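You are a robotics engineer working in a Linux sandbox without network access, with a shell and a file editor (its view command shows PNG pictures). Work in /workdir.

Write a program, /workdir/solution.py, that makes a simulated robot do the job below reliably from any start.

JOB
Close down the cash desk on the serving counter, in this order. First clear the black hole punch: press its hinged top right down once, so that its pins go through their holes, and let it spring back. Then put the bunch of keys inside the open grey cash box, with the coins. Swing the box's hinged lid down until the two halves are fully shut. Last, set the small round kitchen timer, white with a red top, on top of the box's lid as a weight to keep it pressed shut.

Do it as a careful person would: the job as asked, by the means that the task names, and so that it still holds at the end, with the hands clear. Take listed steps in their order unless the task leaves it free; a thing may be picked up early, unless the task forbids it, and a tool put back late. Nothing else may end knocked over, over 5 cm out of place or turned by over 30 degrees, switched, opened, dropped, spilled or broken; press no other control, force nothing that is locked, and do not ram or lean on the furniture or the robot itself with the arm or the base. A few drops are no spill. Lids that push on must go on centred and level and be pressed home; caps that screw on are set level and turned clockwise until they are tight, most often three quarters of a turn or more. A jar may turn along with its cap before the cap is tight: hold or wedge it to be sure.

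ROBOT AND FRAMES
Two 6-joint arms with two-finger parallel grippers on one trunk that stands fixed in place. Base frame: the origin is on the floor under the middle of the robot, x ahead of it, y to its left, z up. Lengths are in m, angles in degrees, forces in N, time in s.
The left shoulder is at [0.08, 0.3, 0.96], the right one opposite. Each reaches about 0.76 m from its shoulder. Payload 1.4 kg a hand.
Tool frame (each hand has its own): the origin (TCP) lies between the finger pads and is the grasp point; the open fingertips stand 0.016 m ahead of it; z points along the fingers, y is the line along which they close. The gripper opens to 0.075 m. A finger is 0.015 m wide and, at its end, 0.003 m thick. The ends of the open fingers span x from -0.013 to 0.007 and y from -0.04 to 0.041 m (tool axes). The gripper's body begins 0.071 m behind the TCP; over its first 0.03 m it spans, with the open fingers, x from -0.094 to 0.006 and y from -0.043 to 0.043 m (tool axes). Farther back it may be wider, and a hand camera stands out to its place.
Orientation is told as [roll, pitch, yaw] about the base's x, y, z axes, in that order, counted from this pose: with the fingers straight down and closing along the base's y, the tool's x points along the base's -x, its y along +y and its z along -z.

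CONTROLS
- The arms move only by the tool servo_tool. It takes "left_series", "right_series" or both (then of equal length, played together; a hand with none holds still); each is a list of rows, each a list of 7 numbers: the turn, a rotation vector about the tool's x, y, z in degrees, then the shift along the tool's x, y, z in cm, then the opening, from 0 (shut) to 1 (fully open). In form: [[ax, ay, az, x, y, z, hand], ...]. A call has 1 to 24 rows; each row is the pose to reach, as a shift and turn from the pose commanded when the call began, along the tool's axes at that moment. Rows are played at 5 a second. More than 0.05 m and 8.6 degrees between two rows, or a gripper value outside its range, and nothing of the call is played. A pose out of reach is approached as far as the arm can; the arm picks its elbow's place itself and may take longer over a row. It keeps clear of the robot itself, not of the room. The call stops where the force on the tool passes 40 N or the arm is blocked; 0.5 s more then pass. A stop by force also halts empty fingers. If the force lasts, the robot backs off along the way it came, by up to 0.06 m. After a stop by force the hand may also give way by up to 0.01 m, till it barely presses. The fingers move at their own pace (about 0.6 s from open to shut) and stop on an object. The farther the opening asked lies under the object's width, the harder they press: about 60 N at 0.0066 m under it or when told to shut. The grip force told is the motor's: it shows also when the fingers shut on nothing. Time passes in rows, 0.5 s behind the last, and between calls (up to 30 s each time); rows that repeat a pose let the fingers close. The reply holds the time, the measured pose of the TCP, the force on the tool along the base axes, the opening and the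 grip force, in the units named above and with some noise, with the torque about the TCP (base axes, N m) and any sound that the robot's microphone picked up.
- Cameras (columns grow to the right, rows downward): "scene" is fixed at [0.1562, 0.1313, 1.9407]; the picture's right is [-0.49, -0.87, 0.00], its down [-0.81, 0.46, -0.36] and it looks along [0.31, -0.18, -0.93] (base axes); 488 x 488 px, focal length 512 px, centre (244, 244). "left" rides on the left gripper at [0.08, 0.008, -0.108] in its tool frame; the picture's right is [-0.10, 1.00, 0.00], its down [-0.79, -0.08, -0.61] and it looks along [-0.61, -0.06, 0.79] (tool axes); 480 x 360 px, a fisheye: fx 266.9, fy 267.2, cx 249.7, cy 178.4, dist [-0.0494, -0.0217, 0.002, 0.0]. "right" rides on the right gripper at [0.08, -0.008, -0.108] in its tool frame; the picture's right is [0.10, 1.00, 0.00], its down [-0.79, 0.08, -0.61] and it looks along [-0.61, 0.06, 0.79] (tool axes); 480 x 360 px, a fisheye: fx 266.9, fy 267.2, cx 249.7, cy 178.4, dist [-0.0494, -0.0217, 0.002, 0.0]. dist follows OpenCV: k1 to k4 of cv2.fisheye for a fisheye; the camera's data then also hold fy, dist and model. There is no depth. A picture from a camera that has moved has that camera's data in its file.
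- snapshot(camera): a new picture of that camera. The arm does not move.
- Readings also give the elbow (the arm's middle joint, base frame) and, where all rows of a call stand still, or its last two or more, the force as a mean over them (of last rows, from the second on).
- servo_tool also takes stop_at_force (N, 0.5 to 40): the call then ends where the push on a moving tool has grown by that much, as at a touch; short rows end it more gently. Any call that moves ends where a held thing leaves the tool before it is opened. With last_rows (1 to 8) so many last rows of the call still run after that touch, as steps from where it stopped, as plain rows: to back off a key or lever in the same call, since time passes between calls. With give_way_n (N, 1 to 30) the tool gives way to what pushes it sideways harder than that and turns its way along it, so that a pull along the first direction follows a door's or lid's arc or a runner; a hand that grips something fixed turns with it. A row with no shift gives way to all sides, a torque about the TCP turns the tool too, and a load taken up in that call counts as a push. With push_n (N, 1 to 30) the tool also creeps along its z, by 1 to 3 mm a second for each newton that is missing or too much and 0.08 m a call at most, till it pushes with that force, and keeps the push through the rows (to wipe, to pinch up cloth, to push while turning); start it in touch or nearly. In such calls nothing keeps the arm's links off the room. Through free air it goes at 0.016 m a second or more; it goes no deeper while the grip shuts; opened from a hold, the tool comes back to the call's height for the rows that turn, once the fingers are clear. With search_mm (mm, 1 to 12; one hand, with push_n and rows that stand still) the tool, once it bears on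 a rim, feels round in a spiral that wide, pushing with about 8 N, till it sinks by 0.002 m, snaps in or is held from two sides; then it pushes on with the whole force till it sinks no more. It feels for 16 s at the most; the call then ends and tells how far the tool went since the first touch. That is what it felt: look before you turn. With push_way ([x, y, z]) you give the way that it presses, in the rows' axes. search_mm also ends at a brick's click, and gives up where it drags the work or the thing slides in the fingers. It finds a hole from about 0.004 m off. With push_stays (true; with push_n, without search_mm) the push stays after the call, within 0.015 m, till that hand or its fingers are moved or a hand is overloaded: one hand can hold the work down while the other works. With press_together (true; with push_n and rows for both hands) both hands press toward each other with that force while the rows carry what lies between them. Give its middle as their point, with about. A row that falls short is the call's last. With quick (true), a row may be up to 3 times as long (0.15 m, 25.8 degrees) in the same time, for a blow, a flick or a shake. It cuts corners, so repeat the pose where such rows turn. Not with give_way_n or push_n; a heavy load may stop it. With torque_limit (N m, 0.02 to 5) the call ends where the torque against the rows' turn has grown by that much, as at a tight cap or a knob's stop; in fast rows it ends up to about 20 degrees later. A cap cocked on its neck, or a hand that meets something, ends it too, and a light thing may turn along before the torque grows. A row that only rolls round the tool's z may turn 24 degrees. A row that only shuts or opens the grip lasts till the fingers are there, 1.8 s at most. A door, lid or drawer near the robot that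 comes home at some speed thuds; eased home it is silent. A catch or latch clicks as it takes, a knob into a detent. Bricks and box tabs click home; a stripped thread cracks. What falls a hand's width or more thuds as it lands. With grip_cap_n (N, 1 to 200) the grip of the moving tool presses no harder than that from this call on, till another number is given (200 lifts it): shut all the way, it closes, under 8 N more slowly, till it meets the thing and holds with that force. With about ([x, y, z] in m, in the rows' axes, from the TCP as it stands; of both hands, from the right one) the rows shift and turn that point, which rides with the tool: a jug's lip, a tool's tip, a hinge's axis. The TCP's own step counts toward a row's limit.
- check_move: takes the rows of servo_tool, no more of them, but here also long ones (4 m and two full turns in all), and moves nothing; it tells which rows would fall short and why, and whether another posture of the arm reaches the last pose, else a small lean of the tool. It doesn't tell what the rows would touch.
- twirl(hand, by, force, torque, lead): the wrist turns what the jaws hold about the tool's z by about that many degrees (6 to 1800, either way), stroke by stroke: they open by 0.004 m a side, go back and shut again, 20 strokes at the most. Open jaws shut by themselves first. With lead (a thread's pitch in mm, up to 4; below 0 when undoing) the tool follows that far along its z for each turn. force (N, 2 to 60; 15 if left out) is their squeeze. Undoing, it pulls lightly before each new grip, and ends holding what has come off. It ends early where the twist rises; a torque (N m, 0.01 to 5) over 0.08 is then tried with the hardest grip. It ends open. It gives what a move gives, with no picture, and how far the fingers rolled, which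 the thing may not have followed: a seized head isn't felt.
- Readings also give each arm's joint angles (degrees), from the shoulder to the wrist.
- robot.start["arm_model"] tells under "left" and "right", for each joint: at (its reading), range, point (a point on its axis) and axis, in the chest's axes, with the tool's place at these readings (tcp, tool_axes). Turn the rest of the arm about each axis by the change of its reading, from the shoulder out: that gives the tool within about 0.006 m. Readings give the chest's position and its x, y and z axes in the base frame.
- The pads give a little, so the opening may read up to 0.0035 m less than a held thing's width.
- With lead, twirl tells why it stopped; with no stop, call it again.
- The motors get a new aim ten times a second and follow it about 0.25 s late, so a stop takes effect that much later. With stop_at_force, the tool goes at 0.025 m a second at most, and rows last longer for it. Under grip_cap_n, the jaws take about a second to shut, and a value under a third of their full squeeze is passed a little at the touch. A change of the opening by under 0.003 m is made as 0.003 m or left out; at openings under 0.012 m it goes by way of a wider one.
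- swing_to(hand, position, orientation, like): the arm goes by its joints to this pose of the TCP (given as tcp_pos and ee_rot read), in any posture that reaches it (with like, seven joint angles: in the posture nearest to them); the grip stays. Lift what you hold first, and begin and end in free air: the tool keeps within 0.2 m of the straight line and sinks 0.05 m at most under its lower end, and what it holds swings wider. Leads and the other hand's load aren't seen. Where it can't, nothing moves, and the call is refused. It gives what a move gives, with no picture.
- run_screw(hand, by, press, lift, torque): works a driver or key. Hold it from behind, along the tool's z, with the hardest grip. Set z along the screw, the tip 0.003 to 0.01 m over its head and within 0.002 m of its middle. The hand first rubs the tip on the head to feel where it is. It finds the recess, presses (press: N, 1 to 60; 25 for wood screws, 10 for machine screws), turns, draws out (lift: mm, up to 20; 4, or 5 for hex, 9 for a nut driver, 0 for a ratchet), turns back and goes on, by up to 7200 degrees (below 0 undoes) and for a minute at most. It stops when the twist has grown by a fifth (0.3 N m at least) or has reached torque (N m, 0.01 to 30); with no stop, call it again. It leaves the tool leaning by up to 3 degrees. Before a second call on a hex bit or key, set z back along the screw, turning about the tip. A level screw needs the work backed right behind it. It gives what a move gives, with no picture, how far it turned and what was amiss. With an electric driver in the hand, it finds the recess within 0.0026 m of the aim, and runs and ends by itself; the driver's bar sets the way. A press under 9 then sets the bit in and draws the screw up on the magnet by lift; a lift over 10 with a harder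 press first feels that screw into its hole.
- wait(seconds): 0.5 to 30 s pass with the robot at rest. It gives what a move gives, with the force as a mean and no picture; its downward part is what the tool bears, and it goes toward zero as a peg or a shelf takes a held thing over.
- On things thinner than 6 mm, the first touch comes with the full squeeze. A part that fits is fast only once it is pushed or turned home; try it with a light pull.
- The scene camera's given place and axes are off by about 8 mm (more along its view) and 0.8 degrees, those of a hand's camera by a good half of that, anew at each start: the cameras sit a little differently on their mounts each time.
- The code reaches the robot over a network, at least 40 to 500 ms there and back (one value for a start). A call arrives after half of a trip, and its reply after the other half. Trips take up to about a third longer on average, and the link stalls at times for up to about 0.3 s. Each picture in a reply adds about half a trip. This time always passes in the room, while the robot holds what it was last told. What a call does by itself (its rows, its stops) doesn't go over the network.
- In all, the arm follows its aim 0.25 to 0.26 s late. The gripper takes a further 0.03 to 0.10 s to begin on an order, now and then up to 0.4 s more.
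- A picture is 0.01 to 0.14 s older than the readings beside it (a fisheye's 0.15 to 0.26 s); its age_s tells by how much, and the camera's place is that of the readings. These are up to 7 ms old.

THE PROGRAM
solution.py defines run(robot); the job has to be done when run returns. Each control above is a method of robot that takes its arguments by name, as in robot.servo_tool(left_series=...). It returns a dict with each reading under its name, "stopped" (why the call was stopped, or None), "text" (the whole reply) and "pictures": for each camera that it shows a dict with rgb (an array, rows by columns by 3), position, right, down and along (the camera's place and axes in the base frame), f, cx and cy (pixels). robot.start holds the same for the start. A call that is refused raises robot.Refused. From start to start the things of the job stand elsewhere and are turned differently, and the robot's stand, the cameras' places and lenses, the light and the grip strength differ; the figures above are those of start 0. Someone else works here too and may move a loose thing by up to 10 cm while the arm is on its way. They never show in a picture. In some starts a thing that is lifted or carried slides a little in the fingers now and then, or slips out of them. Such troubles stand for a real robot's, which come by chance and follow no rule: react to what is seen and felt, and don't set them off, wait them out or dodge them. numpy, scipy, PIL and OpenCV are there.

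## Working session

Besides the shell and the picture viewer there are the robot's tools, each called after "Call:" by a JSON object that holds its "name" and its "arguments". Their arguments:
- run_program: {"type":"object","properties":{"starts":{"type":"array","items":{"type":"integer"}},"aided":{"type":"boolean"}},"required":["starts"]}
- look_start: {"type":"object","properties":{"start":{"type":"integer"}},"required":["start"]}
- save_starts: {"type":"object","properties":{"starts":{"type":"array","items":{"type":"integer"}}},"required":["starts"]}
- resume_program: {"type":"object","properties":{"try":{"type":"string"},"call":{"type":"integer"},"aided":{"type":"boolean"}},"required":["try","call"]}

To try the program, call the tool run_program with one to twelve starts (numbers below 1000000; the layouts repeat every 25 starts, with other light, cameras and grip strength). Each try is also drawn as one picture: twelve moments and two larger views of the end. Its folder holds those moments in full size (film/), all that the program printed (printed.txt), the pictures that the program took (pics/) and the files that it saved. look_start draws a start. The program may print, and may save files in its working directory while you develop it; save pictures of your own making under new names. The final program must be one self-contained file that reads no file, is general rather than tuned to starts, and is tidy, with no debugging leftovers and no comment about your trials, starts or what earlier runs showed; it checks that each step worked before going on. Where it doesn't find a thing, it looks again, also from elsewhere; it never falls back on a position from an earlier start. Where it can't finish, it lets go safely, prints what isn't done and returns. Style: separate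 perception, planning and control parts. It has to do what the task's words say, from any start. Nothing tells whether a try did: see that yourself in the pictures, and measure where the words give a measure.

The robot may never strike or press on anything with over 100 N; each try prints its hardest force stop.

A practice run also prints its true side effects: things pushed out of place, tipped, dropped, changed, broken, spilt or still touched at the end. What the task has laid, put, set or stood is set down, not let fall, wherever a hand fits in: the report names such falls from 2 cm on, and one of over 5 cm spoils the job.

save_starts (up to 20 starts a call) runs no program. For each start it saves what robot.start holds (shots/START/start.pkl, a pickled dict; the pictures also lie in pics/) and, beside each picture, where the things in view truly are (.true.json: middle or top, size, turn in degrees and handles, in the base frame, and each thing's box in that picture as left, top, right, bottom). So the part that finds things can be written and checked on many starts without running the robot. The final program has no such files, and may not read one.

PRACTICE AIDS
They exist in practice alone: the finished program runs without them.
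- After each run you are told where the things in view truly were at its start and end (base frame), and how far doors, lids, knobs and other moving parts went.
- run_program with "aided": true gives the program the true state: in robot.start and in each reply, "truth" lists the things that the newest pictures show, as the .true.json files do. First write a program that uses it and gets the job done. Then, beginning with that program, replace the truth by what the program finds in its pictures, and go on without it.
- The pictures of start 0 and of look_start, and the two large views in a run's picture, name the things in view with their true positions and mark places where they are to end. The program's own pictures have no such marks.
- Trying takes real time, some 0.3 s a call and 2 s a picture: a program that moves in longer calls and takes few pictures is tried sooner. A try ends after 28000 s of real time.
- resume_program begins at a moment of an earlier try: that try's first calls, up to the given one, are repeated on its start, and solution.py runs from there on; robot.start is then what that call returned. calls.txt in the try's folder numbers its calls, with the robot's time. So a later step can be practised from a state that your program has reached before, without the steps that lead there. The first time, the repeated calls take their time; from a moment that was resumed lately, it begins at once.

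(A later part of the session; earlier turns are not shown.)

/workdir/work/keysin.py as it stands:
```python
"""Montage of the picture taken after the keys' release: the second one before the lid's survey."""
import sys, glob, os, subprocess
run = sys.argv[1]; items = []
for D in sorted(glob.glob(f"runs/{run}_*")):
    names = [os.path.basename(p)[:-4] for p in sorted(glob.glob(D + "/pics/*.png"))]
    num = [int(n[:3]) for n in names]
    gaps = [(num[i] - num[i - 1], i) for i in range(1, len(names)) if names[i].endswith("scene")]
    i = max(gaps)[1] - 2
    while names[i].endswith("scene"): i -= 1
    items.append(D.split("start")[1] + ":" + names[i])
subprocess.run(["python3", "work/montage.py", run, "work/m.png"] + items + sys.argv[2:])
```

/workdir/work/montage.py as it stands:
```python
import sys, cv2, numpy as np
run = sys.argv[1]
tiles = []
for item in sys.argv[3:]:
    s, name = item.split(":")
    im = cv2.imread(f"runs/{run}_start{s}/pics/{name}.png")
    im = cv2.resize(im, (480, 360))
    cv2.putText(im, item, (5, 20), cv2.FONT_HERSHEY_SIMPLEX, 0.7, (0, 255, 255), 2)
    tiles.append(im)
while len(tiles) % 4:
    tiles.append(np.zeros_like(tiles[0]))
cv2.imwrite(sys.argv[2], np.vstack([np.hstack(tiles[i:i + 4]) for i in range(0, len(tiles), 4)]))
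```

Call:
{"name": "run_program", "arguments": {"starts": [500,501,502,503,504,505,506,507,508,509,510,511]}}

```text
start 500: the program ran to its end; ended at 335 s after 166 calls; force stops 0; side effects: none; picture: runs/039_start500/film.png
truly, at the start (base frame, m): hole punch lever middle [0.51, 0.26, 0.938], turned to -0.0 degrees (shut 0.0, open 16.0); bunch of keys middle [0.481, -0.286, 0.883], turned 82.0 degrees; cash box top [0.507, -0.05, 0.884], turned -93.0 degrees; cash box lid middle [0.637, -0.056, 1.014], turned to 105.0 degrees (shut 0.0, open 105.0); kitchen timer middle [0.489, 0.132, 0.897], turned -92.0 degrees; hole punch middle [0.52, 0.26, 0.899], turned -90.0 degrees; coin middle [0.484, -0.126, 0.885], turned -109.0 degrees; dial middle [0.489, 0.132, 0.928], turned to 0.0 degrees (shut 0.0, open 355.0); coin middle [0.483, -0.076, 0.885], turned -69.0 degrees; coin middle [0.534, -0.124, 0.885], turned 91.0 degrees; coin middle [0.533, -0.074, 0.885], turned 131.0 degrees; cash box middle [0.507, -0.05, 0.906], turned -93.0 degrees; coin middle [0.48, 0.024, 0.885], turned 11.0 degrees; coin middle [0.481, -0.026, 0.885], turned -29.0 degrees; card reader cancel key middle [0.64, -0.411, 0.905], slid to -0.0 (shut 0.0, open 0.002); coin middle [0.53, 0.026, 0.885], turned -149.0 degrees
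truly, at the end (base frame, m): hole punch lever middle [0.51, 0.26, 0.938], turned to -0.0 degrees (shut 0.0, open 16.0); cash box lid middle [0.501, -0.052, 0.956], turned to -0.0 degrees (shut 0.0, open 105.0); kitchen timer middle [0.461, -0.048, 0.98], turned -82.0 degrees; hole punch middle [0.52, 0.26, 0.899], turned -90.0 degrees; card reader enter key middle [0.635, -0.443, 0.905], slid to -0.0 (shut 0.0, open 0.002); card reader cancel key middle [0.64, -0.411, 0.905], slid to -0.0 (shut 0.0, open 0.002); dial middle [0.461, -0.048, 1.01], turned to 0.0 degrees (shut 0.0, open 355.0); card reader five key middle [0.669, -0.433, 0.911], slid to -0.0 (shut 0.0, open 0.002)
truly, parts that move: hole punch lever turns from 0 (shut) to 16 (open) degrees: -0 at the start, -0 to 16 on the way, -0 at the end; cash box lid turns from 0 (shut) to 105 (open) degrees: 105 at the start, -0 to 105 on the way, -0 at the end; dial turns from 0 (shut) to 355 (open) degrees: 0 at the start, 0 to 0 on the way, 0 at the end; card reader cancel key slides from 0 (shut) to 2 (open) mm: -0 at the start, -0 to -0 on the way, -0 at the end; card reader enter key slides from 0 (shut) to 2 (open) mm: -0 at the start, -0 to -0 on the way, -0 at the end; pager three key slides from 0 (shut) to 4 (open) mm: -0 at the start, -0 to -0 on the way, -0 at the end; coffee machine switch turns from -7 (shut) to 7 (open) degrees: -7 at the start, -7 to -7 on the way, -7 at the end; card reader five key slides from 0 (shut) to 2 (open) mm: -0 at the start, -0 to -0 on the way, -0 at the end
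The cash desk is closed down.

start 501: the program ran to its end; ended at 302 s after 149 calls; force stops 0; side effects: none; picture: runs/039_start501/film.png
truly, at the start (base frame, m): hole punch lever middle [0.46, 0.21, 0.938], turned to -0.0 degrees (shut 0.0, open 16.0); bunch of keys middle [0.503, -0.371, 0.883], turned -58.0 degrees; cash box top [0.463, -0.128, 0.884], turned -125.0 degrees; cash box lid middle [0.569, -0.203, 1.014], turned to 105.0 degrees (shut 0.0, open 105.0); kitchen timer middle [0.399, 0.09, 0.897], turned 55.0 degrees; coin middle [0.403, -0.179, 0.885], turned -141.0 degrees; coin middle [0.446, -0.205, 0.885], turned 59.0 degrees; hole punch middle [0.47, 0.21, 0.899], turned -90.0 degrees; coin middle [0.429, -0.136, 0.885], turned -101.0 degrees; coin middle [0.471, -0.162, 0.885], turned 99.0 degrees; cash box middle [0.463, -0.128, 0.906], turned -125.0 degrees; dial middle [0.399, 0.09, 0.928], turned to 0.0 degrees (shut 0.0, open 355.0); coin middle [0.455, -0.094, 0.885], turned -61.0 degrees; coin middle [0.497, -0.12, 0.885], turned 139.0 degrees; coin middle [0.48, -0.051, 0.885], turned -21.0 degrees; coin middle [0.523, -0.077, 0.885], turned 179.0 degrees
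truly, at the end (base frame, m): hole punch lever middle [0.46, 0.21, 0.938], turned to -0.0 degrees (shut 0.0, open 16.0); cash box top [0.463, -0.128, 0.884], turned -125.0 degrees; cash box lid middle [0.461, -0.127, 0.956], turned to -0.0 degrees (shut 0.0, open 105.0); kitchen timer middle [0.424, -0.102, 0.98], turned -16.0 degrees; coin middle [0.403, -0.179, 0.885], turned -141.0 degrees; coin middle [0.446, -0.205, 0.885], turned 59.0 degrees; desk bell middle [0.52, 0.57, 0.911], turned 90.0 degrees; hole punch middle [0.47, 0.21, 0.899], turned -90.0 degrees; dial middle [0.424, -0.102, 1.01], turned to 0.0 degrees (shut 0.0, open 355.0); coin middle [0.472, -0.162, 0.885], turned 99.0 degrees; card reader cancel key middle [0.59, -0.461, 0.905], slid to -0.0 (shut 0.0, open 0.002); cash box middle [0.463, -0.128, 0.906], turned -125.0 degrees; coin middle [0.497, -0.12, 0.885], turned 139.0 degrees; guest pager middle [0.62, 0.3, 0.89], turned -90.0 degrees
truly, parts that move: hole punch lever turns from 0 (shut) to 16 (open) degrees: -0 at the start, -0 to 16 on the way, -0 at the end; cash box lid turns from 0 (shut) to 105 (open) degrees: 105 at the start, -0 to 105 on the way, -0 at the end; dial turns from 0 (shut) to 355 (open) degrees: 0 at the start, 0 to 0 on the way, 0 at the end; card reader cancel key slides from 0 (shut) to 2 (open) mm: -0 at the start, -0 to -0 on the way, -0 at the end; card reader enter key slides from 0 (shut) to 2 (open) mm: -0 at the start, -0 to -0 on the way, -0 at the end; card reader five key slides from 0 (shut) to 2 (open) mm: -0 at the start, -0 to -0 on the way, -0 at the end; pager three key slides from 0 (shut) to 4 (open) mm: -0 at the start, -0 to -0 on the way, -0 at the end; coffee machine lid turns from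 0 (shut) to 100 (open) degrees: -0 at the start, -0 to -0 on the way, -0 at the end
The cash desk is closed down.

start 502: the program ran to its end; ended at 492 s after 198 calls; force stops 0; side effects: none; picture: runs/039_start502/film.png
truly, at the start (base frame, m): hole punch lever middle [0.56, 0.26, 0.938], turned to -0.0 degrees (shut 0.0, open 16.0); bunch of keys middle [0.496, -0.31, 0.883], turned -96.0 degrees; cash box top [0.544, -0.105, 0.884], turned 101.0 degrees; cash box lid middle [0.416, -0.13, 1.014], turned to 105.0 degrees (shut 0.0, open 105.0); kitchen timer middle [0.568, 0.128, 0.897], turned -108.0 degrees; hole punch middle [0.57, 0.26, 0.899], turned -90.0 degrees; dial middle [0.568, 0.128, 0.928], turned to 0.0 degrees (shut 0.0, open 355.0); coin middle [0.54, -0.184, 0.885], turned 45.0 degrees; coin middle [0.526, -0.136, 0.885], turned 5.0 degrees; coin middle [0.513, -0.087, 0.885], turned -35.0 degrees; cash box middle [0.544, -0.105, 0.906], turned 101.0 degrees; coin middle [0.588, -0.171, 0.885], turned -155.0 degrees; coin middle [0.575, -0.123, 0.885], turned 165.0 degrees; coin middle [0.5, -0.039, 0.885], turned -75.0 degrees; guest pager middle [0.72, 0.35, 0.89], turned -90.0 degrees; guest pager middle [0.72, 0.21, 0.89], turned -90.0 degrees
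truly, at the end (base frame, m): hole punch lever middle [0.56, 0.26, 0.938], turned to -0.0 degrees (shut 0.0, open 16.0); cash box lid middle [0.546, -0.105, 0.956], turned to -0.0 degrees (shut 0.0, open 105.0); kitchen timer middle [0.501, -0.103, 0.98], turned -114.0 degrees; hole punch middle [0.57, 0.26, 0.899], turned -90.0 degrees; dial middle [0.501, -0.103, 1.01], turned to 0.1 degrees (shut 0.0, open 355.0)
truly, parts that move: hole punch lever turns from 0 (shut) to 16 (open) degrees: -0 at the start, -0 to 16 on the way, -0 at the end; cash box lid turns from 0 (shut) to 105 (open) degrees: 105 at the start, -0 to 105 on the way, -0 at the end; dial turns from 0 (shut) to 355 (open) degrees: 0 at the start, 0 to 0.1 on the way, 0.1 at the end; card reader cancel key slides from 0 (shut) to 2 (open) mm: -0 at the start, -0 to -0 on the way, -0 at the end; card reader enter key slides from 0 (shut) to 2 (open) mm: -0 at the start, -0 to -0 on the way, -0 at the end; pager call key slides from 0 (shut) to 4 (open) mm: -0 at the start, -0 to -0 on the way, -0 at the end; card reader five key slides from 0 (shut) to 2 (open) mm: -0 at the start, -0 to -0 on the way, -0 at the end; coffee machine switch turns from -7 (shut) to 7 (open) degrees: -7 at the start, -7 to -7 on the way, -7 at the end
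stow_keys: the keys have moved
stow_keys: the right arm was stopped: stopped in row 8 (right hand): the held thing left the tool; the commanded pose is now the measured one
The cash desk is closed down.

start 503: the program ran to its end; ended at 314 s after 153 calls; force stops 0; side effects: none; picture: runs/039_start503/film.png
truly, at the start (base frame, m): hole punch lever middle [0.51, 0.16, 0.938], turned to -0.0 degrees (shut 0.0, open 16.0); bunch of keys middle [0.532, -0.506, 0.883], turned -152.0 degrees; cash box top [0.522, -0.209, 0.884], turned -176.0 degrees; cash box lid middle [0.532, -0.339, 1.014], turned to 105.0 degrees (shut 0.0, open 105.0); kitchen timer middle [0.559, 0.036, 0.897], turned 26.0 degrees; coin middle [0.444, -0.195, 0.885], turned 168.0 degrees; coin middle [0.494, -0.188, 0.885], turned -152.0 degrees; cash box middle [0.522, -0.209, 0.906], turned -176.0 degrees; coin middle [0.55, -0.23, 0.885], turned 88.0 degrees; coin middle [0.543, -0.181, 0.885], turned -112.0 degrees; hole punch middle [0.52, 0.16, 0.899], turned -90.0 degrees; coin middle [0.6, -0.223, 0.885], turned 128.0 degrees; coin middle [0.593, -0.174, 0.885], turned -72.0 degrees; desk bell middle [0.57, 0.52, 0.911], turned 90.0 degrees; guest pager middle [0.67, 0.25, 0.89], turned -90.0 degrees; dial middle [0.559, 0.036, 0.928], turned to 0.0 degrees (shut 0.0, open 355.0)
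truly, at the end (base frame, m): hole punch lever middle [0.51, 0.16, 0.938], turned to -0.0 degrees (shut 0.0, open 16.0); cash box lid middle [0.522, -0.207, 0.956], turned to -0.0 degrees (shut 0.0, open 105.0); kitchen timer middle [0.52, -0.169, 0.98], turned 64.0 degrees; coin middle [0.451, -0.244, 0.885], turned 8.0 degrees; coin middle [0.501, -0.237, 0.885], turned 48.0 degrees; desk bell middle [0.57, 0.52, 0.911], turned 90.0 degrees; dial middle [0.52, -0.169, 1.01], turned to 0.0 degrees (shut 0.0, open 355.0); cash box middle [0.522, -0.209, 0.906], turned -176.0 degrees; coin middle [0.55, -0.23, 0.885], turned 88.0 degrees; hole punch middle [0.52, 0.16, 0.899], turned -90.0 degrees
truly, parts that move: hole punch lever turns from 0 (shut) to 16 (open) degrees: -0 at the start, -0 to 16 on the way, -0 at the end; cash box lid turns from 0 (shut) to 105 (open) degrees: 105 at the start, -0 to 105 on the way, -0 at the end; dial turns from 0 (shut) to 355 (open) degrees: 0 at the start, 0 to 0 on the way, 0 at the end; right servery door turns from 0 (shut) to 105 (open) degrees: 0 at the start, 0 to 0 on the way, 0 at the end; card reader cancel key slides from 0 (shut) to 2 (open) mm: -0 at the start, -0 to -0 on the way, -0 at the end; card reader enter key slides from 0 (shut) to 2 (open) mm: -0 at the start, -0 to -0 on the way, -0 at the end; butter lid turns from 0 (shut) to 95 (open) degrees: -0 at the start, -0 to -0 on the way, -0 at the end; pager one key slides from 0 (shut) to 4 (open) mm: -0 at the start, -0 to -0 on the way, -0 at the end
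The cash desk is closed down.

start 504: the program ran to its end; ended at 341 s after 158 calls; force stops 0; side effects: none; picture: runs/039_start504/film.png
truly, at the start (base frame, m): hole punch lever middle [0.51, 0.21, 0.938], turned to -0.0 degrees (shut 0.0, open 16.0); bunch of keys middle [0.466, -0.415, 0.883], turned -90.0 degrees; cash box top [0.551, -0.155, 0.884], turned -96.0 degrees; cash box lid middle [0.68, -0.169, 1.014], turned to 105.0 degrees (shut 0.0, open 105.0); kitchen timer middle [0.509, 0.06, 0.897], turned -54.0 degrees; coin middle [0.523, -0.229, 0.885], turned -112.0 degrees; hole punch middle [0.52, 0.21, 0.899], turned -90.0 degrees; coin middle [0.525, -0.179, 0.885], turned -72.0 degrees; coin middle [0.573, -0.231, 0.885], turned 88.0 degrees; coin middle [0.527, -0.129, 0.885], turned -32.0 degrees; cash box middle [0.551, -0.155, 0.906], turned -96.0 degrees; coin middle [0.575, -0.181, 0.885], turned 128.0 degrees; coin middle [0.529, -0.079, 0.885], turned 8.0 degrees; dial middle [0.509, 0.06, 0.928], turned to 0.0 degrees (shut 0.0, open 355.0); coin middle [0.577, -0.131, 0.885], turned 168.0 degrees; coin middle [0.579, -0.081, 0.885], turned -152.0 degrees
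truly, at the end (base frame, m): hole punch lever middle [0.51, 0.21, 0.938], turned to -0.0 degrees (shut 0.0, open 16.0); bunch of keys middle [0.546, -0.151, 0.888], turned -38.0 degrees; cash box top [0.551, -0.155, 0.884], turned -96.0 degrees; cash box lid middle [0.549, -0.155, 0.956], turned to -0.0 degrees (shut 0.0, open 105.0); kitchen timer middle [0.509, -0.149, 0.98], turned -85.0 degrees; coin middle [0.523, -0.229, 0.885], turned -112.0 degrees; hole punch middle [0.52, 0.21, 0.899], turned -90.0 degrees; desk bell middle [0.57, 0.57, 0.911], turned 90.0 degrees; dial middle [0.509, -0.149, 1.01], turned to 0.0 degrees (shut 0.0, open 355.0); coin middle [0.525, -0.179, 0.885], turned -72.0 degrees; coin middle [0.573, -0.231, 0.885], turned 88.0 degrees; card reader enter key middle [0.635, -0.493, 0.905], slid to -0.0 (shut 0.0, open 0.002); card reader cancel key middle [0.64, -0.461, 0.905], slid to -0.0 (shut 0.0, open 0.002); cash box middle [0.551, -0.155, 0.906], turned -96.0 degrees; coin middle [0.527, -0.129, 0.885], turned -32.0 degrees; coin middle [0.575, -0.181, 0.885], turned 128.0 degrees
truly, parts that move: hole punch lever turns from 0 (shut) to 16 (open) degrees: -0 at the start, -0 to 16 on the way, -0 at the end; cash box lid turns from 0 (shut) to 105 (open) degrees: 105 at the start, -0 to 105 on the way, -0 at the end; dial turns from 0 (shut) to 355 (open) degrees: 0 at the start, 0 to 0 on the way, 0 at the end; card reader cancel key slides from 0 (shut) to 2 (open) mm: -0 at the start, -0 to -0 on the way, -0 at the end; card reader enter key slides from 0 (shut) to 2 (open) mm: -0 at the start, -0 to -0 on the way, -0 at the end; pager one key slides from 0 (shut) to 4 (open) mm: -0 at the start, -0 to -0 on the way, -0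 at the end; pager four key slides from 0 (shut) to 4 (open) mm: -0 at the start, -0 to -0 on the way, -0 at the end; pager seven key slides from 0 (shut) to 4 (open) mm: -0 at the start, -0 to -0 on the way, -0 at the end
The cash desk is closed down.

start 505: the program ran to its end; ended at 349 s after 166 calls; force stops 0; side effects: none; picture: runs/039_start505/film.png
truly, at the start (base frame, m): hole punch lever middle [0.51, 0.21, 0.938], turned to -0.0 degrees (shut 0.0, open 16.0); bunch of keys middle [0.468, -0.442, 0.883], turned -13.0 degrees; cash box top [0.509, -0.09, 0.884], turned 7.0 degrees; cash box lid middle [0.493, 0.039, 1.014], turned to 105.0 degrees (shut 0.0, open 105.0); kitchen timer middle [0.491, 0.08, 0.897], turned 83.0 degrees; coin middle [0.44, -0.129, 0.885], turned 111.0 degrees; hole punch middle [0.52, 0.21, 0.899], turned -90.0 degrees; coin middle [0.431, -0.08, 0.885], turned -49.0 degrees; coin middle [0.489, -0.119, 0.885], turned 71.0 degrees; coin middle [0.48, -0.07, 0.885], turned -89.0 degrees; cash box middle [0.509, -0.09, 0.906], turned 7.0 degrees; dial middle [0.491, 0.08, 0.928], turned to 0.0 degrees (shut 0.0, open 355.0); coin middle [0.538, -0.11, 0.885], turned 31.0 degrees; coin middle [0.529, -0.061, 0.885], turned -129.0 degrees; coin middle [0.587, -0.1, 0.885], turned -9.0 degrees; guest pager middle [0.67, 0.3, 0.89], turned -90.0 degrees
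truly, at the end (base frame, m): hole punch lever middle [0.51, 0.21, 0.938], turned to -0.0 degrees (shut 0.0, open 16.0); cash box lid middle [0.509, -0.092, 0.956], turned to -0.0 degrees (shut 0.0, open 105.0); kitchen timer middle [0.515, -0.132, 0.98], turned 155.0 degrees; hole punch middle [0.52, 0.21, 0.899], turned -90.0 degrees; desk bell middle [0.57, 0.57, 0.911], turned 90.0 degrees; dial middle [0.515, -0.132, 1.01], turned to 0.2 degrees (shut 0.0, open 355.0); card reader enter key middle [0.635, -0.493, 0.905], slid to -0.0 (shut 0.0, open 0.002); card reader cancel key middle [0.64, -0.461, 0.905], slid to -0.0 (shut 0.0, open 0.002); cash box middle [0.509, -0.09, 0.906], turned 7.0 degrees
truly, parts that move: hole punch lever turns from 0 (shut) to 16 (open) degrees: -0 at the start, -0 to 16 on the way, -0 at the end; cash box lid turns from 0 (shut) to 105 (open) degrees: 105 at the start, -0 to 105 on the way, -0 at the end; dial turns from 0 (shut) to 355 (open) degrees: 0 at the start, 0 to 0.2 on the way, 0.2 at the end; card reader cancel key slides from 0 (shut) to 2 (open) mm: -0 at the start, -0 to -0 on the way, -0 at the end; card reader enter key slides from 0 (shut) to 2 (open) mm: -0 at the start, -0 to -0 on the way, -0 at the end; coffee machine switch turns from -7 (shut) to 7 (open) degrees: -7 at the start, -7 to -7 on the way, -7 at the end; butter lid turns from 0 (shut) to 95 (open) degrees: -0 at the start, -0 to -0 on the way, -0 at the end; creamer lid turns from 0 (shut) to 95 (open) degrees: -0 at the start, -0 to -0 on the way, -0 at the end
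weight_lid: the hand does not see the timer as expected
The cash desk is closed down.

start 506: the program ran to its end; ended at 401 s after 178 calls; force stops 0; side effects: none; picture: runs/039_start506/film.png
truly, at the start (base frame, m): hole punch lever middle [0.56, 0.21, 0.938], turned to -0.0 degrees (shut 0.0, open 16.0); bunch of keys middle [0.539, -0.292, 0.883], turned 42.0 degrees; cash box top [0.575, -0.098, 0.884], turned 4.0 degrees; cash box lid middle [0.565, 0.032, 1.014], turned to 105.0 degrees (shut 0.0, open 105.0); kitchen timer middle [0.627, 0.06, 0.897], turned -167.0 degrees; coin middle [0.505, -0.134, 0.885], turned 109.0 degrees; hole punch middle [0.57, 0.21, 0.899], turned -90.0 degrees; coin middle [0.554, -0.126, 0.885], turned 68.0 degrees; coin middle [0.497, -0.084, 0.885], turned -52.0 degrees; coin middle [0.547, -0.077, 0.885], turned -92.0 degrees; cash box middle [0.575, -0.098, 0.906], turned 4.0 degrees; coin middle [0.603, -0.119, 0.885], turned 28.0 degrees; coin middle [0.596, -0.07, 0.885], turned -132.0 degrees; coin middle [0.653, -0.112, 0.885], turned -12.0 degrees; guest pager middle [0.72, 0.3, 0.89], turned -90.0 degrees; dial middle [0.627, 0.06, 0.928], turned to 0.0 degrees (shut 0.0, open 355.0)
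truly, at the end (base frame, m): hole punch lever middle [0.56, 0.21, 0.938], turned to -0.0 degrees (shut 0.0, open 16.0); cash box lid middle [0.575, -0.1, 0.956], turned to -0.0 degrees (shut 0.0, open 105.0); kitchen timer middle [0.581, -0.145, 0.98], turned -130.0 degrees; hole punch middle [0.57, 0.21, 0.899], turned -90.0 degrees; dial middle [0.581, -0.145, 1.01], turned to 0.0 degrees (shut 0.0, open 355.0)
truly, parts that move: hole punch lever turns from 0 (shut) to 16 (open) degrees: -0 at the start, -0 to 16 on the way, -0 at the end; cash box lid turns from 0 (shut) to 105 (open) degrees: 105 at the start, -0 to 105 on the way, -0 at the end; dial turns from 0 (shut) to 355 (open) degrees: 0 at the start, 0 to 0 on the way, 0 at the end; card reader cancel key slides from 0 (shut) to 2 (open) mm: -0 at the start, -0 to -0 on the way, -0 at the end; card reader enter key slides from 0 (shut) to 2 (open) mm: -0 at the start, -0 to -0 on the way, -0 at the end; coffee machine switch turns from -7 (shut) to 7 (open) degrees: -7 at the start, -7 to -7 on the way, -7 at the end; butter lid turns from 0 (shut) to 95 (open) degrees: -0 at the start, -0 to -0 on the way, -0 at the end; card reader five key slides from 0 (shut) to 2 (open) mm: -0 at the start, -0 to -0 on the way, -0 at the end
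weight_lid: the hand does not see the timer as expected
The cash desk is closed down.

start 507: the program ran to its end; ended at 330 s after 161 calls; force stops 0; side effects: none; picture: runs/039_start507/film.png
truly, at the start (base frame, m): hole punch lever middle [0.56, 0.21, 0.938], turned to -0.0 degrees (shut 0.0, open 16.0); bunch of keys middle [0.561, -0.396, 0.883], turned -167.0 degrees; cash box top [0.588, -0.104, 0.884], turned 20.0 degrees; cash box lid middle [0.544, 0.018, 1.014], turned to 105.0 degrees (shut 0.0, open 105.0); kitchen timer middle [0.62, 0.086, 0.897], turned 88.0 degrees; coin middle [0.529, -0.157, 0.885], turned 124.0 degrees; hole punch middle [0.57, 0.21, 0.899], turned -90.0 degrees; coin middle [0.509, -0.111, 0.885], turned -36.0 degrees; coin middle [0.575, -0.137, 0.885], turned 84.0 degrees; coin middle [0.555, -0.091, 0.885], turned -76.0 degrees; cash box middle [0.588, -0.104, 0.906], turned 20.0 degrees; coin middle [0.621, -0.117, 0.885], turned 44.0 degrees; coin middle [0.601, -0.071, 0.885], turned -116.0 degrees; dial middle [0.62, 0.086, 0.928], turned to 0.0 degrees (shut 0.0, open 355.0); guest pager middle [0.72, 0.3, 0.89], turned -90.0 degrees; coin middle [0.667, -0.097, 0.885], turned 4.0 degrees
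truly, at the end (base frame, m): hole punch lever middle [0.56, 0.21, 0.938], turned to -0.0 degrees (shut 0.0, open 16.0); cash box lid middle [0.589, -0.106, 0.956], turned to -0.0 degrees (shut 0.0, open 105.0); kitchen timer middle [0.547, -0.075, 0.98], turned 36.0 degrees; hole punch middle [0.57, 0.21, 0.899], turned -90.0 degrees; desk bell middle [0.62, 0.57, 0.911], turned 90.0 degrees
truly, parts that move: hole punch lever turns from 0 (shut) to 16 (open) degrees: -0 at the start, -0 to 16 on the way, -0 at the end; cash box lid turns from 0 (shut) to 105 (open) degrees: 105 at the start, -0 to 105 on the way, -0 at the end; dial turns from 0 (shut) to 355 (open) degrees: 0 at the start, 0 to 0 on the way, 0 at the end; card reader cancel key slides from 0 (shut) to 2 (open) mm: -0 at the start, -0 to -0 on the way, -0 at the end; card reader enter key slides from 0 (shut) to 2 (open) mm: -0 at the start, -0 to -0 on the way, -0 at the end; coffee machine switch turns from -7 (shut) to 7 (open) degrees: -7 at the start, -7 to -7 on the way, -7 at the end; card reader five key slides from 0 (shut) to 2 (open) mm: -0 at the start, -0 to -0 on the way, -0 at the end; butter lid turns from 0 (shut) to 95 (open) degrees: -0 at the start, -0 to -0 on the way, -0 at the end
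The cash desk is closed down.

start 508: the program ran to its end; ended at 373 s after 173 calls; force stops 0; side effects: none; picture: runs/039_start508/film.png
truly, at the start (base frame, m): hole punch lever middle [0.51, 0.26, 0.938], turned to -0.0 degrees (shut 0.0, open 16.0); bunch of keys middle [0.458, -0.307, 0.883], turned -145.0 degrees; cash box top [0.531, -0.095, 0.884], turned 174.0 degrees; cash box lid middle [0.517, -0.224, 1.014], turned to 105.0 degrees (shut 0.0, open 105.0); kitchen timer middle [0.532, 0.126, 0.897], turned 90.0 degrees; hole punch middle [0.52, 0.26, 0.899], turned -90.0 degrees; coin middle [0.455, -0.117, 0.885], turned -2.0 degrees; coin middle [0.505, -0.119, 0.885], turned 38.0 degrees; coin middle [0.457, -0.067, 0.885], turned 158.0 degrees; dial middle [0.532, 0.126, 0.928], turned to 0.0 degrees (shut 0.0, open 355.0); cash box middle [0.531, -0.095, 0.906], turned 174.0 degrees; coin middle [0.507, -0.069, 0.885], turned -162.0 degrees; coin middle [0.555, -0.121, 0.885], turned 78.0 degrees; coin middle [0.557, -0.071, 0.885], turned -122.0 degrees; coin middle [0.605, -0.123, 0.885], turned 118.0 degrees; card reader cancel key middle [0.64, -0.411, 0.905], slid to -0.0 (shut 0.0, open 0.002)
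truly, at the end (base frame, m): hole punch lever middle [0.51, 0.26, 0.938], turned to -0.0 degrees (shut 0.0, open 16.0); bunch of keys middle [0.537, -0.09, 0.888], turned 121.0 degrees; cash box lid middle [0.539, -0.09, 0.956], turned to -0.0 degrees (shut 0.0, open 105.0); kitchen timer middle [0.544, -0.048, 0.98], turned 129.0 degrees; hole punch middle [0.52, 0.26, 0.899], turned -90.0 degrees; coin middle [0.462, -0.112, 0.885], turned -4.0 degrees; desk bell middle [0.57, 0.62, 0.911], turned 90.0 degrees; card reader enter key middle [0.635, -0.443, 0.905], slid to -0.0 (shut 0.0, open 0.002); card reader cancel key middle [0.64, -0.411, 0.905], slid to -0.0 (shut 0.0, open 0.002); coin middle [0.512, -0.116, 0.885], turned 36.0 degrees
truly, parts that move: hole punch lever turns from 0 (shut) to 16 (open) degrees: -0 at the start, -0 to 16 on the way, -0 at the end; cash box lid turns from 0 (shut) to 105 (open) degrees: 105 at the start, -0 to 105 on the way, -0 at the end; dial turns from 0 (shut) to 355 (open) degrees: 0 at the start, 0 to 0.1 on the way, 0.1 at the end; card reader cancel key slides from 0 (shut) to 2 (open) mm: -0 at the start, -0 to -0 on the way, -0 at the end; card reader enter key slides from 0 (shut) to 2 (open) mm: -0 at the start, -0 to -0 on the way, -0 at the end; coffee machine switch turns from -7 (shut) to 7 (open) degrees: -7 at the start, -7 to -7 on the way, -7 at the end; card reader five key slides from 0 (shut) to 2 (open) mm: -0 at the start, -0 to -0 on the way, -0 at the end; butter lid turns from 0 (shut) to 95 (open) degrees: -0 at the start, -0 to -0 on the way, -0 at the end
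The cash desk is closed down.

start 509: the program ran to its end; ended at 418 s after 193 calls; force stops 0; side effects: none; picture: runs/039_start509/film.png
truly, at the start (base frame, m): hole punch lever middle [0.56, 0.26, 0.938], turned to -0.0 degrees (shut 0.0, open 16.0); bunch of keys middle [0.539, -0.358, 0.883], turned 136.0 degrees; cash box top [0.579, -0.064, 0.884], turned 62.0 degrees; cash box lid middle [0.465, -0.002, 1.014], turned to 105.0 degrees (shut 0.0, open 105.0); kitchen timer middle [0.574, 0.136, 0.897], turned -11.0 degrees; hole punch middle [0.57, 0.26, 0.899], turned -90.0 degrees; coin middle [0.525, -0.122, 0.885], turned 6.0 degrees; coin middle [0.571, -0.143, 0.885], turned 166.0 degrees; dial middle [0.574, 0.136, 0.928], turned to 0.0 degrees (shut 0.0, open 355.0); coin middle [0.546, -0.076, 0.885], turned -34.0 degrees; coin middle [0.591, -0.097, 0.885], turned 126.0 degrees; cash box middle [0.579, -0.064, 0.906], turned 62.0 degrees; card reader cancel key middle [0.69, -0.411, 0.905], slid to -0.0 (shut 0.0, open 0.002); coin middle [0.567, -0.031, 0.885], turned -75.0 degrees; card reader enter key middle [0.685, -0.443, 0.905], slid to -0.0 (shut 0.0, open 0.002); guest pager middle [0.72, 0.35, 0.89], turned -90.0 degrees
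truly, at the end (base frame, m): hole punch lever middle [0.56, 0.26, 0.938], turned to -0.0 degrees (shut 0.0, open 16.0); cash box lid middle [0.581, -0.065, 0.956], turned to -0.0 degrees (shut 0.0, open 105.0); kitchen timer middle [0.619, -0.085, 0.98], turned -49.0 degrees; hole punch middle [0.57, 0.26, 0.899], turned -90.0 degrees
truly, parts that move: hole punch lever turns from 0 (shut) to 16 (open) degrees: -0 at the start, -0 to 16 on the way, -0 at the end; cash box lid turns from 0 (shut) to 105 (open) degrees: 105 at the start, -0 to 105 on the way, -0 at the end; dial turns from 0 (shut) to 355 (open) degrees: 0 at the start, 0 to 0 on the way, 0 at the end; card reader cancel key slides from 0 (shut) to 2 (open) mm: -0 at the start, -0 to -0 on the way, -0 at the end; card reader enter key slides from 0 (shut) to 2 (open) mm: -0 at the start, -0 to -0 on the way, -0 at the end; card reader five key slides from 0 (shut) to 2 (open) mm: -0 at the start, -0 to -0 on the way, -0 at the end; coffee machine switch turns from -7 (shut) to 7 (open) degrees: -7 at the start, -7 to -7 on the way, -7 at the end; butter lid turns from 0 (shut) to 95 (open) degrees: -0 at the start, -0 to -0 on the way, -0 at the end
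stow_keys: the right arm was stopped: stopped in row 1 (right hand): the held thing left the tool; the commanded pose is now the measured one
weight_lid: the hand does not see the timer as expected
The cash desk is closed down.

start 510: the program ran to its end; ended at 331 s after 155 calls; force stops 0; side effects: none; picture: runs/039_start510/film.png
truly, at the start (base frame, m): hole punch lever middle [0.46, 0.21, 0.938], turned to -0.0 degrees (shut 0.0, open 16.0); bunch of keys middle [0.515, -0.384, 0.883], turned 9.0 degrees; cash box top [0.46, -0.083, 0.884], turned -169.0 degrees; cash box lid middle [0.485, -0.211, 1.014], turned to 105.0 degrees (shut 0.0, open 105.0); kitchen timer middle [0.437, 0.082, 0.897], turned -141.0 degrees; hole punch middle [0.47, 0.21, 0.899], turned -90.0 degrees; coin middle [0.394, -0.127, 0.885], turned 15.0 degrees; coin middle [0.442, -0.114, 0.885], turned 55.0 degrees; coin middle [0.381, -0.079, 0.885], turned 175.0 degrees; dial middle [0.437, 0.082, 0.928], turned to 0.0 degrees (shut 0.0, open 355.0); coin middle [0.429, -0.065, 0.885], turned -145.0 degrees; cash box middle [0.46, -0.083, 0.906], turned -169.0 degrees; coin middle [0.491, -0.101, 0.885], turned 95.0 degrees; coin middle [0.478, -0.052, 0.885], turned -105.0 degrees; guest pager middle [0.62, 0.3, 0.89], turned -90.0 degrees; coin middle [0.539, -0.087, 0.885], turned 135.0 degrees
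truly, at the end (base frame, m): hole punch lever middle [0.46, 0.21, 0.938], turned to -0.0 degrees (shut 0.0, open 16.0); cash box lid middle [0.46, -0.081, 0.956], turned to -0.0 degrees (shut 0.0, open 105.0); kitchen timer middle [0.449, -0.041, 0.98], turned 153.0 degrees; hole punch middle [0.47, 0.21, 0.899], turned -90.0 degrees; card reader enter key middle [0.585, -0.493, 0.905], slid to -0.0 (shut 0.0, open 0.002); card reader cancel key middle [0.59, -0.461, 0.905], slid to -0.0 (shut 0.0, open 0.002); card reader five key middle [0.619, -0.483, 0.911], slid to -0.0 (shut 0.0, open 0.002); cash box middle [0.46, -0.083, 0.906], turned -169.0 degrees; guest pager middle [0.62, 0.3, 0.89], turned -90.0 degrees; dial middle [0.449, -0.041, 1.01], turned to 0.0 degrees (shut 0.0, open 355.0)
truly, parts that move: hole punch lever turns from 0 (shut) to 16 (open) degrees: -0 at the start, -0 to 16 on the way, -0 at the end; cash box lid turns from 0 (shut) to 105 (open) degrees: 105 at the start, -0 to 105 on the way, -0 at the end; dial turns from 0 (shut) to 355 (open) degrees: 0 at the start, 0 to 0 on the way, 0 at the end; card reader cancel key slides from 0 (shut) to 2 (open) mm: -0 at the start, -0 to -0 on the way, -0 at the end; card reader enter key slides from 0 (shut) to 2 (open) mm: -0 at the start, -0 to -0 on the way, -0 at the end; card reader five key slides from 0 (shut) to 2 (open) mm: -0 at the start, -0 to -0 on the way, -0 at the end; butter lid turns from 0 (shut) to 95 (open) degrees: -0 at the start, -0 to -0 on the way, -0 at the end; coffee machine switch turns from -7 (shut) to 7 (open) degrees: -7 at the start, -7 to -7 on the way, -7 at the end
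The cash desk is closed down.

start 511: the program ran to its end; ended at 437 s after 218 calls; force stops 0; side effects: none; picture: runs/039_start511/film.png
truly, at the start (base frame, m): hole punch lever middle [0.56, 0.26, 0.938], turned to -0.0 degrees (shut 0.0, open 16.0); bunch of keys middle [0.583, -0.342, 0.883], turned 108.0 degrees; cash box top [0.571, -0.087, 0.884], turned 61.0 degrees; cash box lid middle [0.457, -0.025, 1.014], turned to 105.0 degrees (shut 0.0, open 105.0); kitchen timer middle [0.541, 0.139, 0.897], turned 137.0 degrees; hole punch middle [0.57, 0.26, 0.899], turned -90.0 degrees; coin middle [0.517, -0.145, 0.885], turned 5.0 degrees; coin middle [0.563, -0.166, 0.885], turned 165.0 degrees; dial middle [0.541, 0.139, 0.928], turned to 0.0 degrees (shut 0.0, open 355.0); coin middle [0.538, -0.099, 0.885], turned -35.0 degrees; coin middle [0.583, -0.12, 0.885], turned 125.0 degrees; cash box middle [0.571, -0.087, 0.906], turned 61.0 degrees; coin middle [0.559, -0.054, 0.885], turned -75.0 degrees; coin middle [0.604, -0.075, 0.885], turned 85.0 degrees; card reader cancel key middle [0.69, -0.411, 0.905], slid to -0.0 (shut 0.0, open 0.002); card reader enter key middle [0.685, -0.443, 0.905], slid to -0.0 (shut 0.0, open 0.002)
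truly, at the end (base frame, m): hole punch lever middle [0.56, 0.26, 0.938], turned to -0.0 degrees (shut 0.0, open 16.0); cash box lid middle [0.573, -0.088, 0.956], turned to -0.0 degrees (shut 0.0, open 105.0); kitchen timer middle [0.53, -0.066, 0.98], turned 101.0 degrees; hole punch middle [0.57, 0.26, 0.899], turned -90.0 degrees; dial middle [0.53, -0.066, 1.01], turned to 0.0 degrees (shut 0.0, open 355.0); guest pager middle [0.72, 0.21, 0.89], turned -90.0 degrees; cash box middle [0.571, -0.087, 0.906], turned 61.0 degrees; guest pager middle [0.72, 0.35, 0.89], turned -90.0 degrees
truly, parts that move: hole punch lever turns from 0 (shut) to 16 (open) degrees: -0 at the start, -0 to 16 on the way, -0 at the end; cash box lid turns from 0 (shut) to 105 (open) degrees: 105 at the start, -0 to 105 on the way, -0 at the end; dial turns from 0 (shut) to 355 (open) degrees: 0 at the start, 0 to 0.1 on the way, 0 at the end; card reader cancel key slides from 0 (shut) to 2 (open) mm: -0 at the start, -0 to -0 on the way, -0 at the end; card reader enter key slides from 0 (shut) to 2 (open) mm: -0 at the start, -0 to -0 on the way, -0 at the end; card reader five key slides from 0 (shut) to 2 (open) mm: -0 at the start, -0 to -0 on the way, -0 at the end; coffee machine switch turns from -7 (shut) to 7 (open) degrees: -7 at the start, -7 to -7 on the way, -7 at the end; butter lid turns from 0 (shut) to 95 (open) degrees: -0 at the start, -0 to -0 on the way, -0 at the end
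weight_lid: the timer does not find the lid
weight_lid: the timer is not seen standing on the lid
The cash desk is closed down.
```

```bash
cd /workdir && python3 work/keysin.py 039 && cp work/m.png work/m1.png; ls runs/039_start511/pics/*.png | xargs -n1 basename | tr '\n' ' '; python3 work/montage.py 039 work/m.png $(ls runs/039_start511/pics/*.png | xargs -n1 basename | sed 's/.png//' | tail -16 | sed 's/^/511:/')
```

```text
000_left.png 000_right.png 000_scene.png 004_scene.png 009_left.png 013_left.png 017_left.png 025_right.png 028_right.png 031_right.png 038_left.png 059_left.png 066_right.png 068_right.png 087_right.png 102_right.png 107_right.png 145_scene.png 150_left.png 154_left.png 159_left.png 166_left.png 171_left.png 172_left.png 200_scene.png 204_left.png 208_left.png 212_left.png 217_left.png 222_left.png 223_left.png 240_scene.png 241_scene.png 243_left.png 245_left.png 247_left.png 251_left.png 254_left.png 
```

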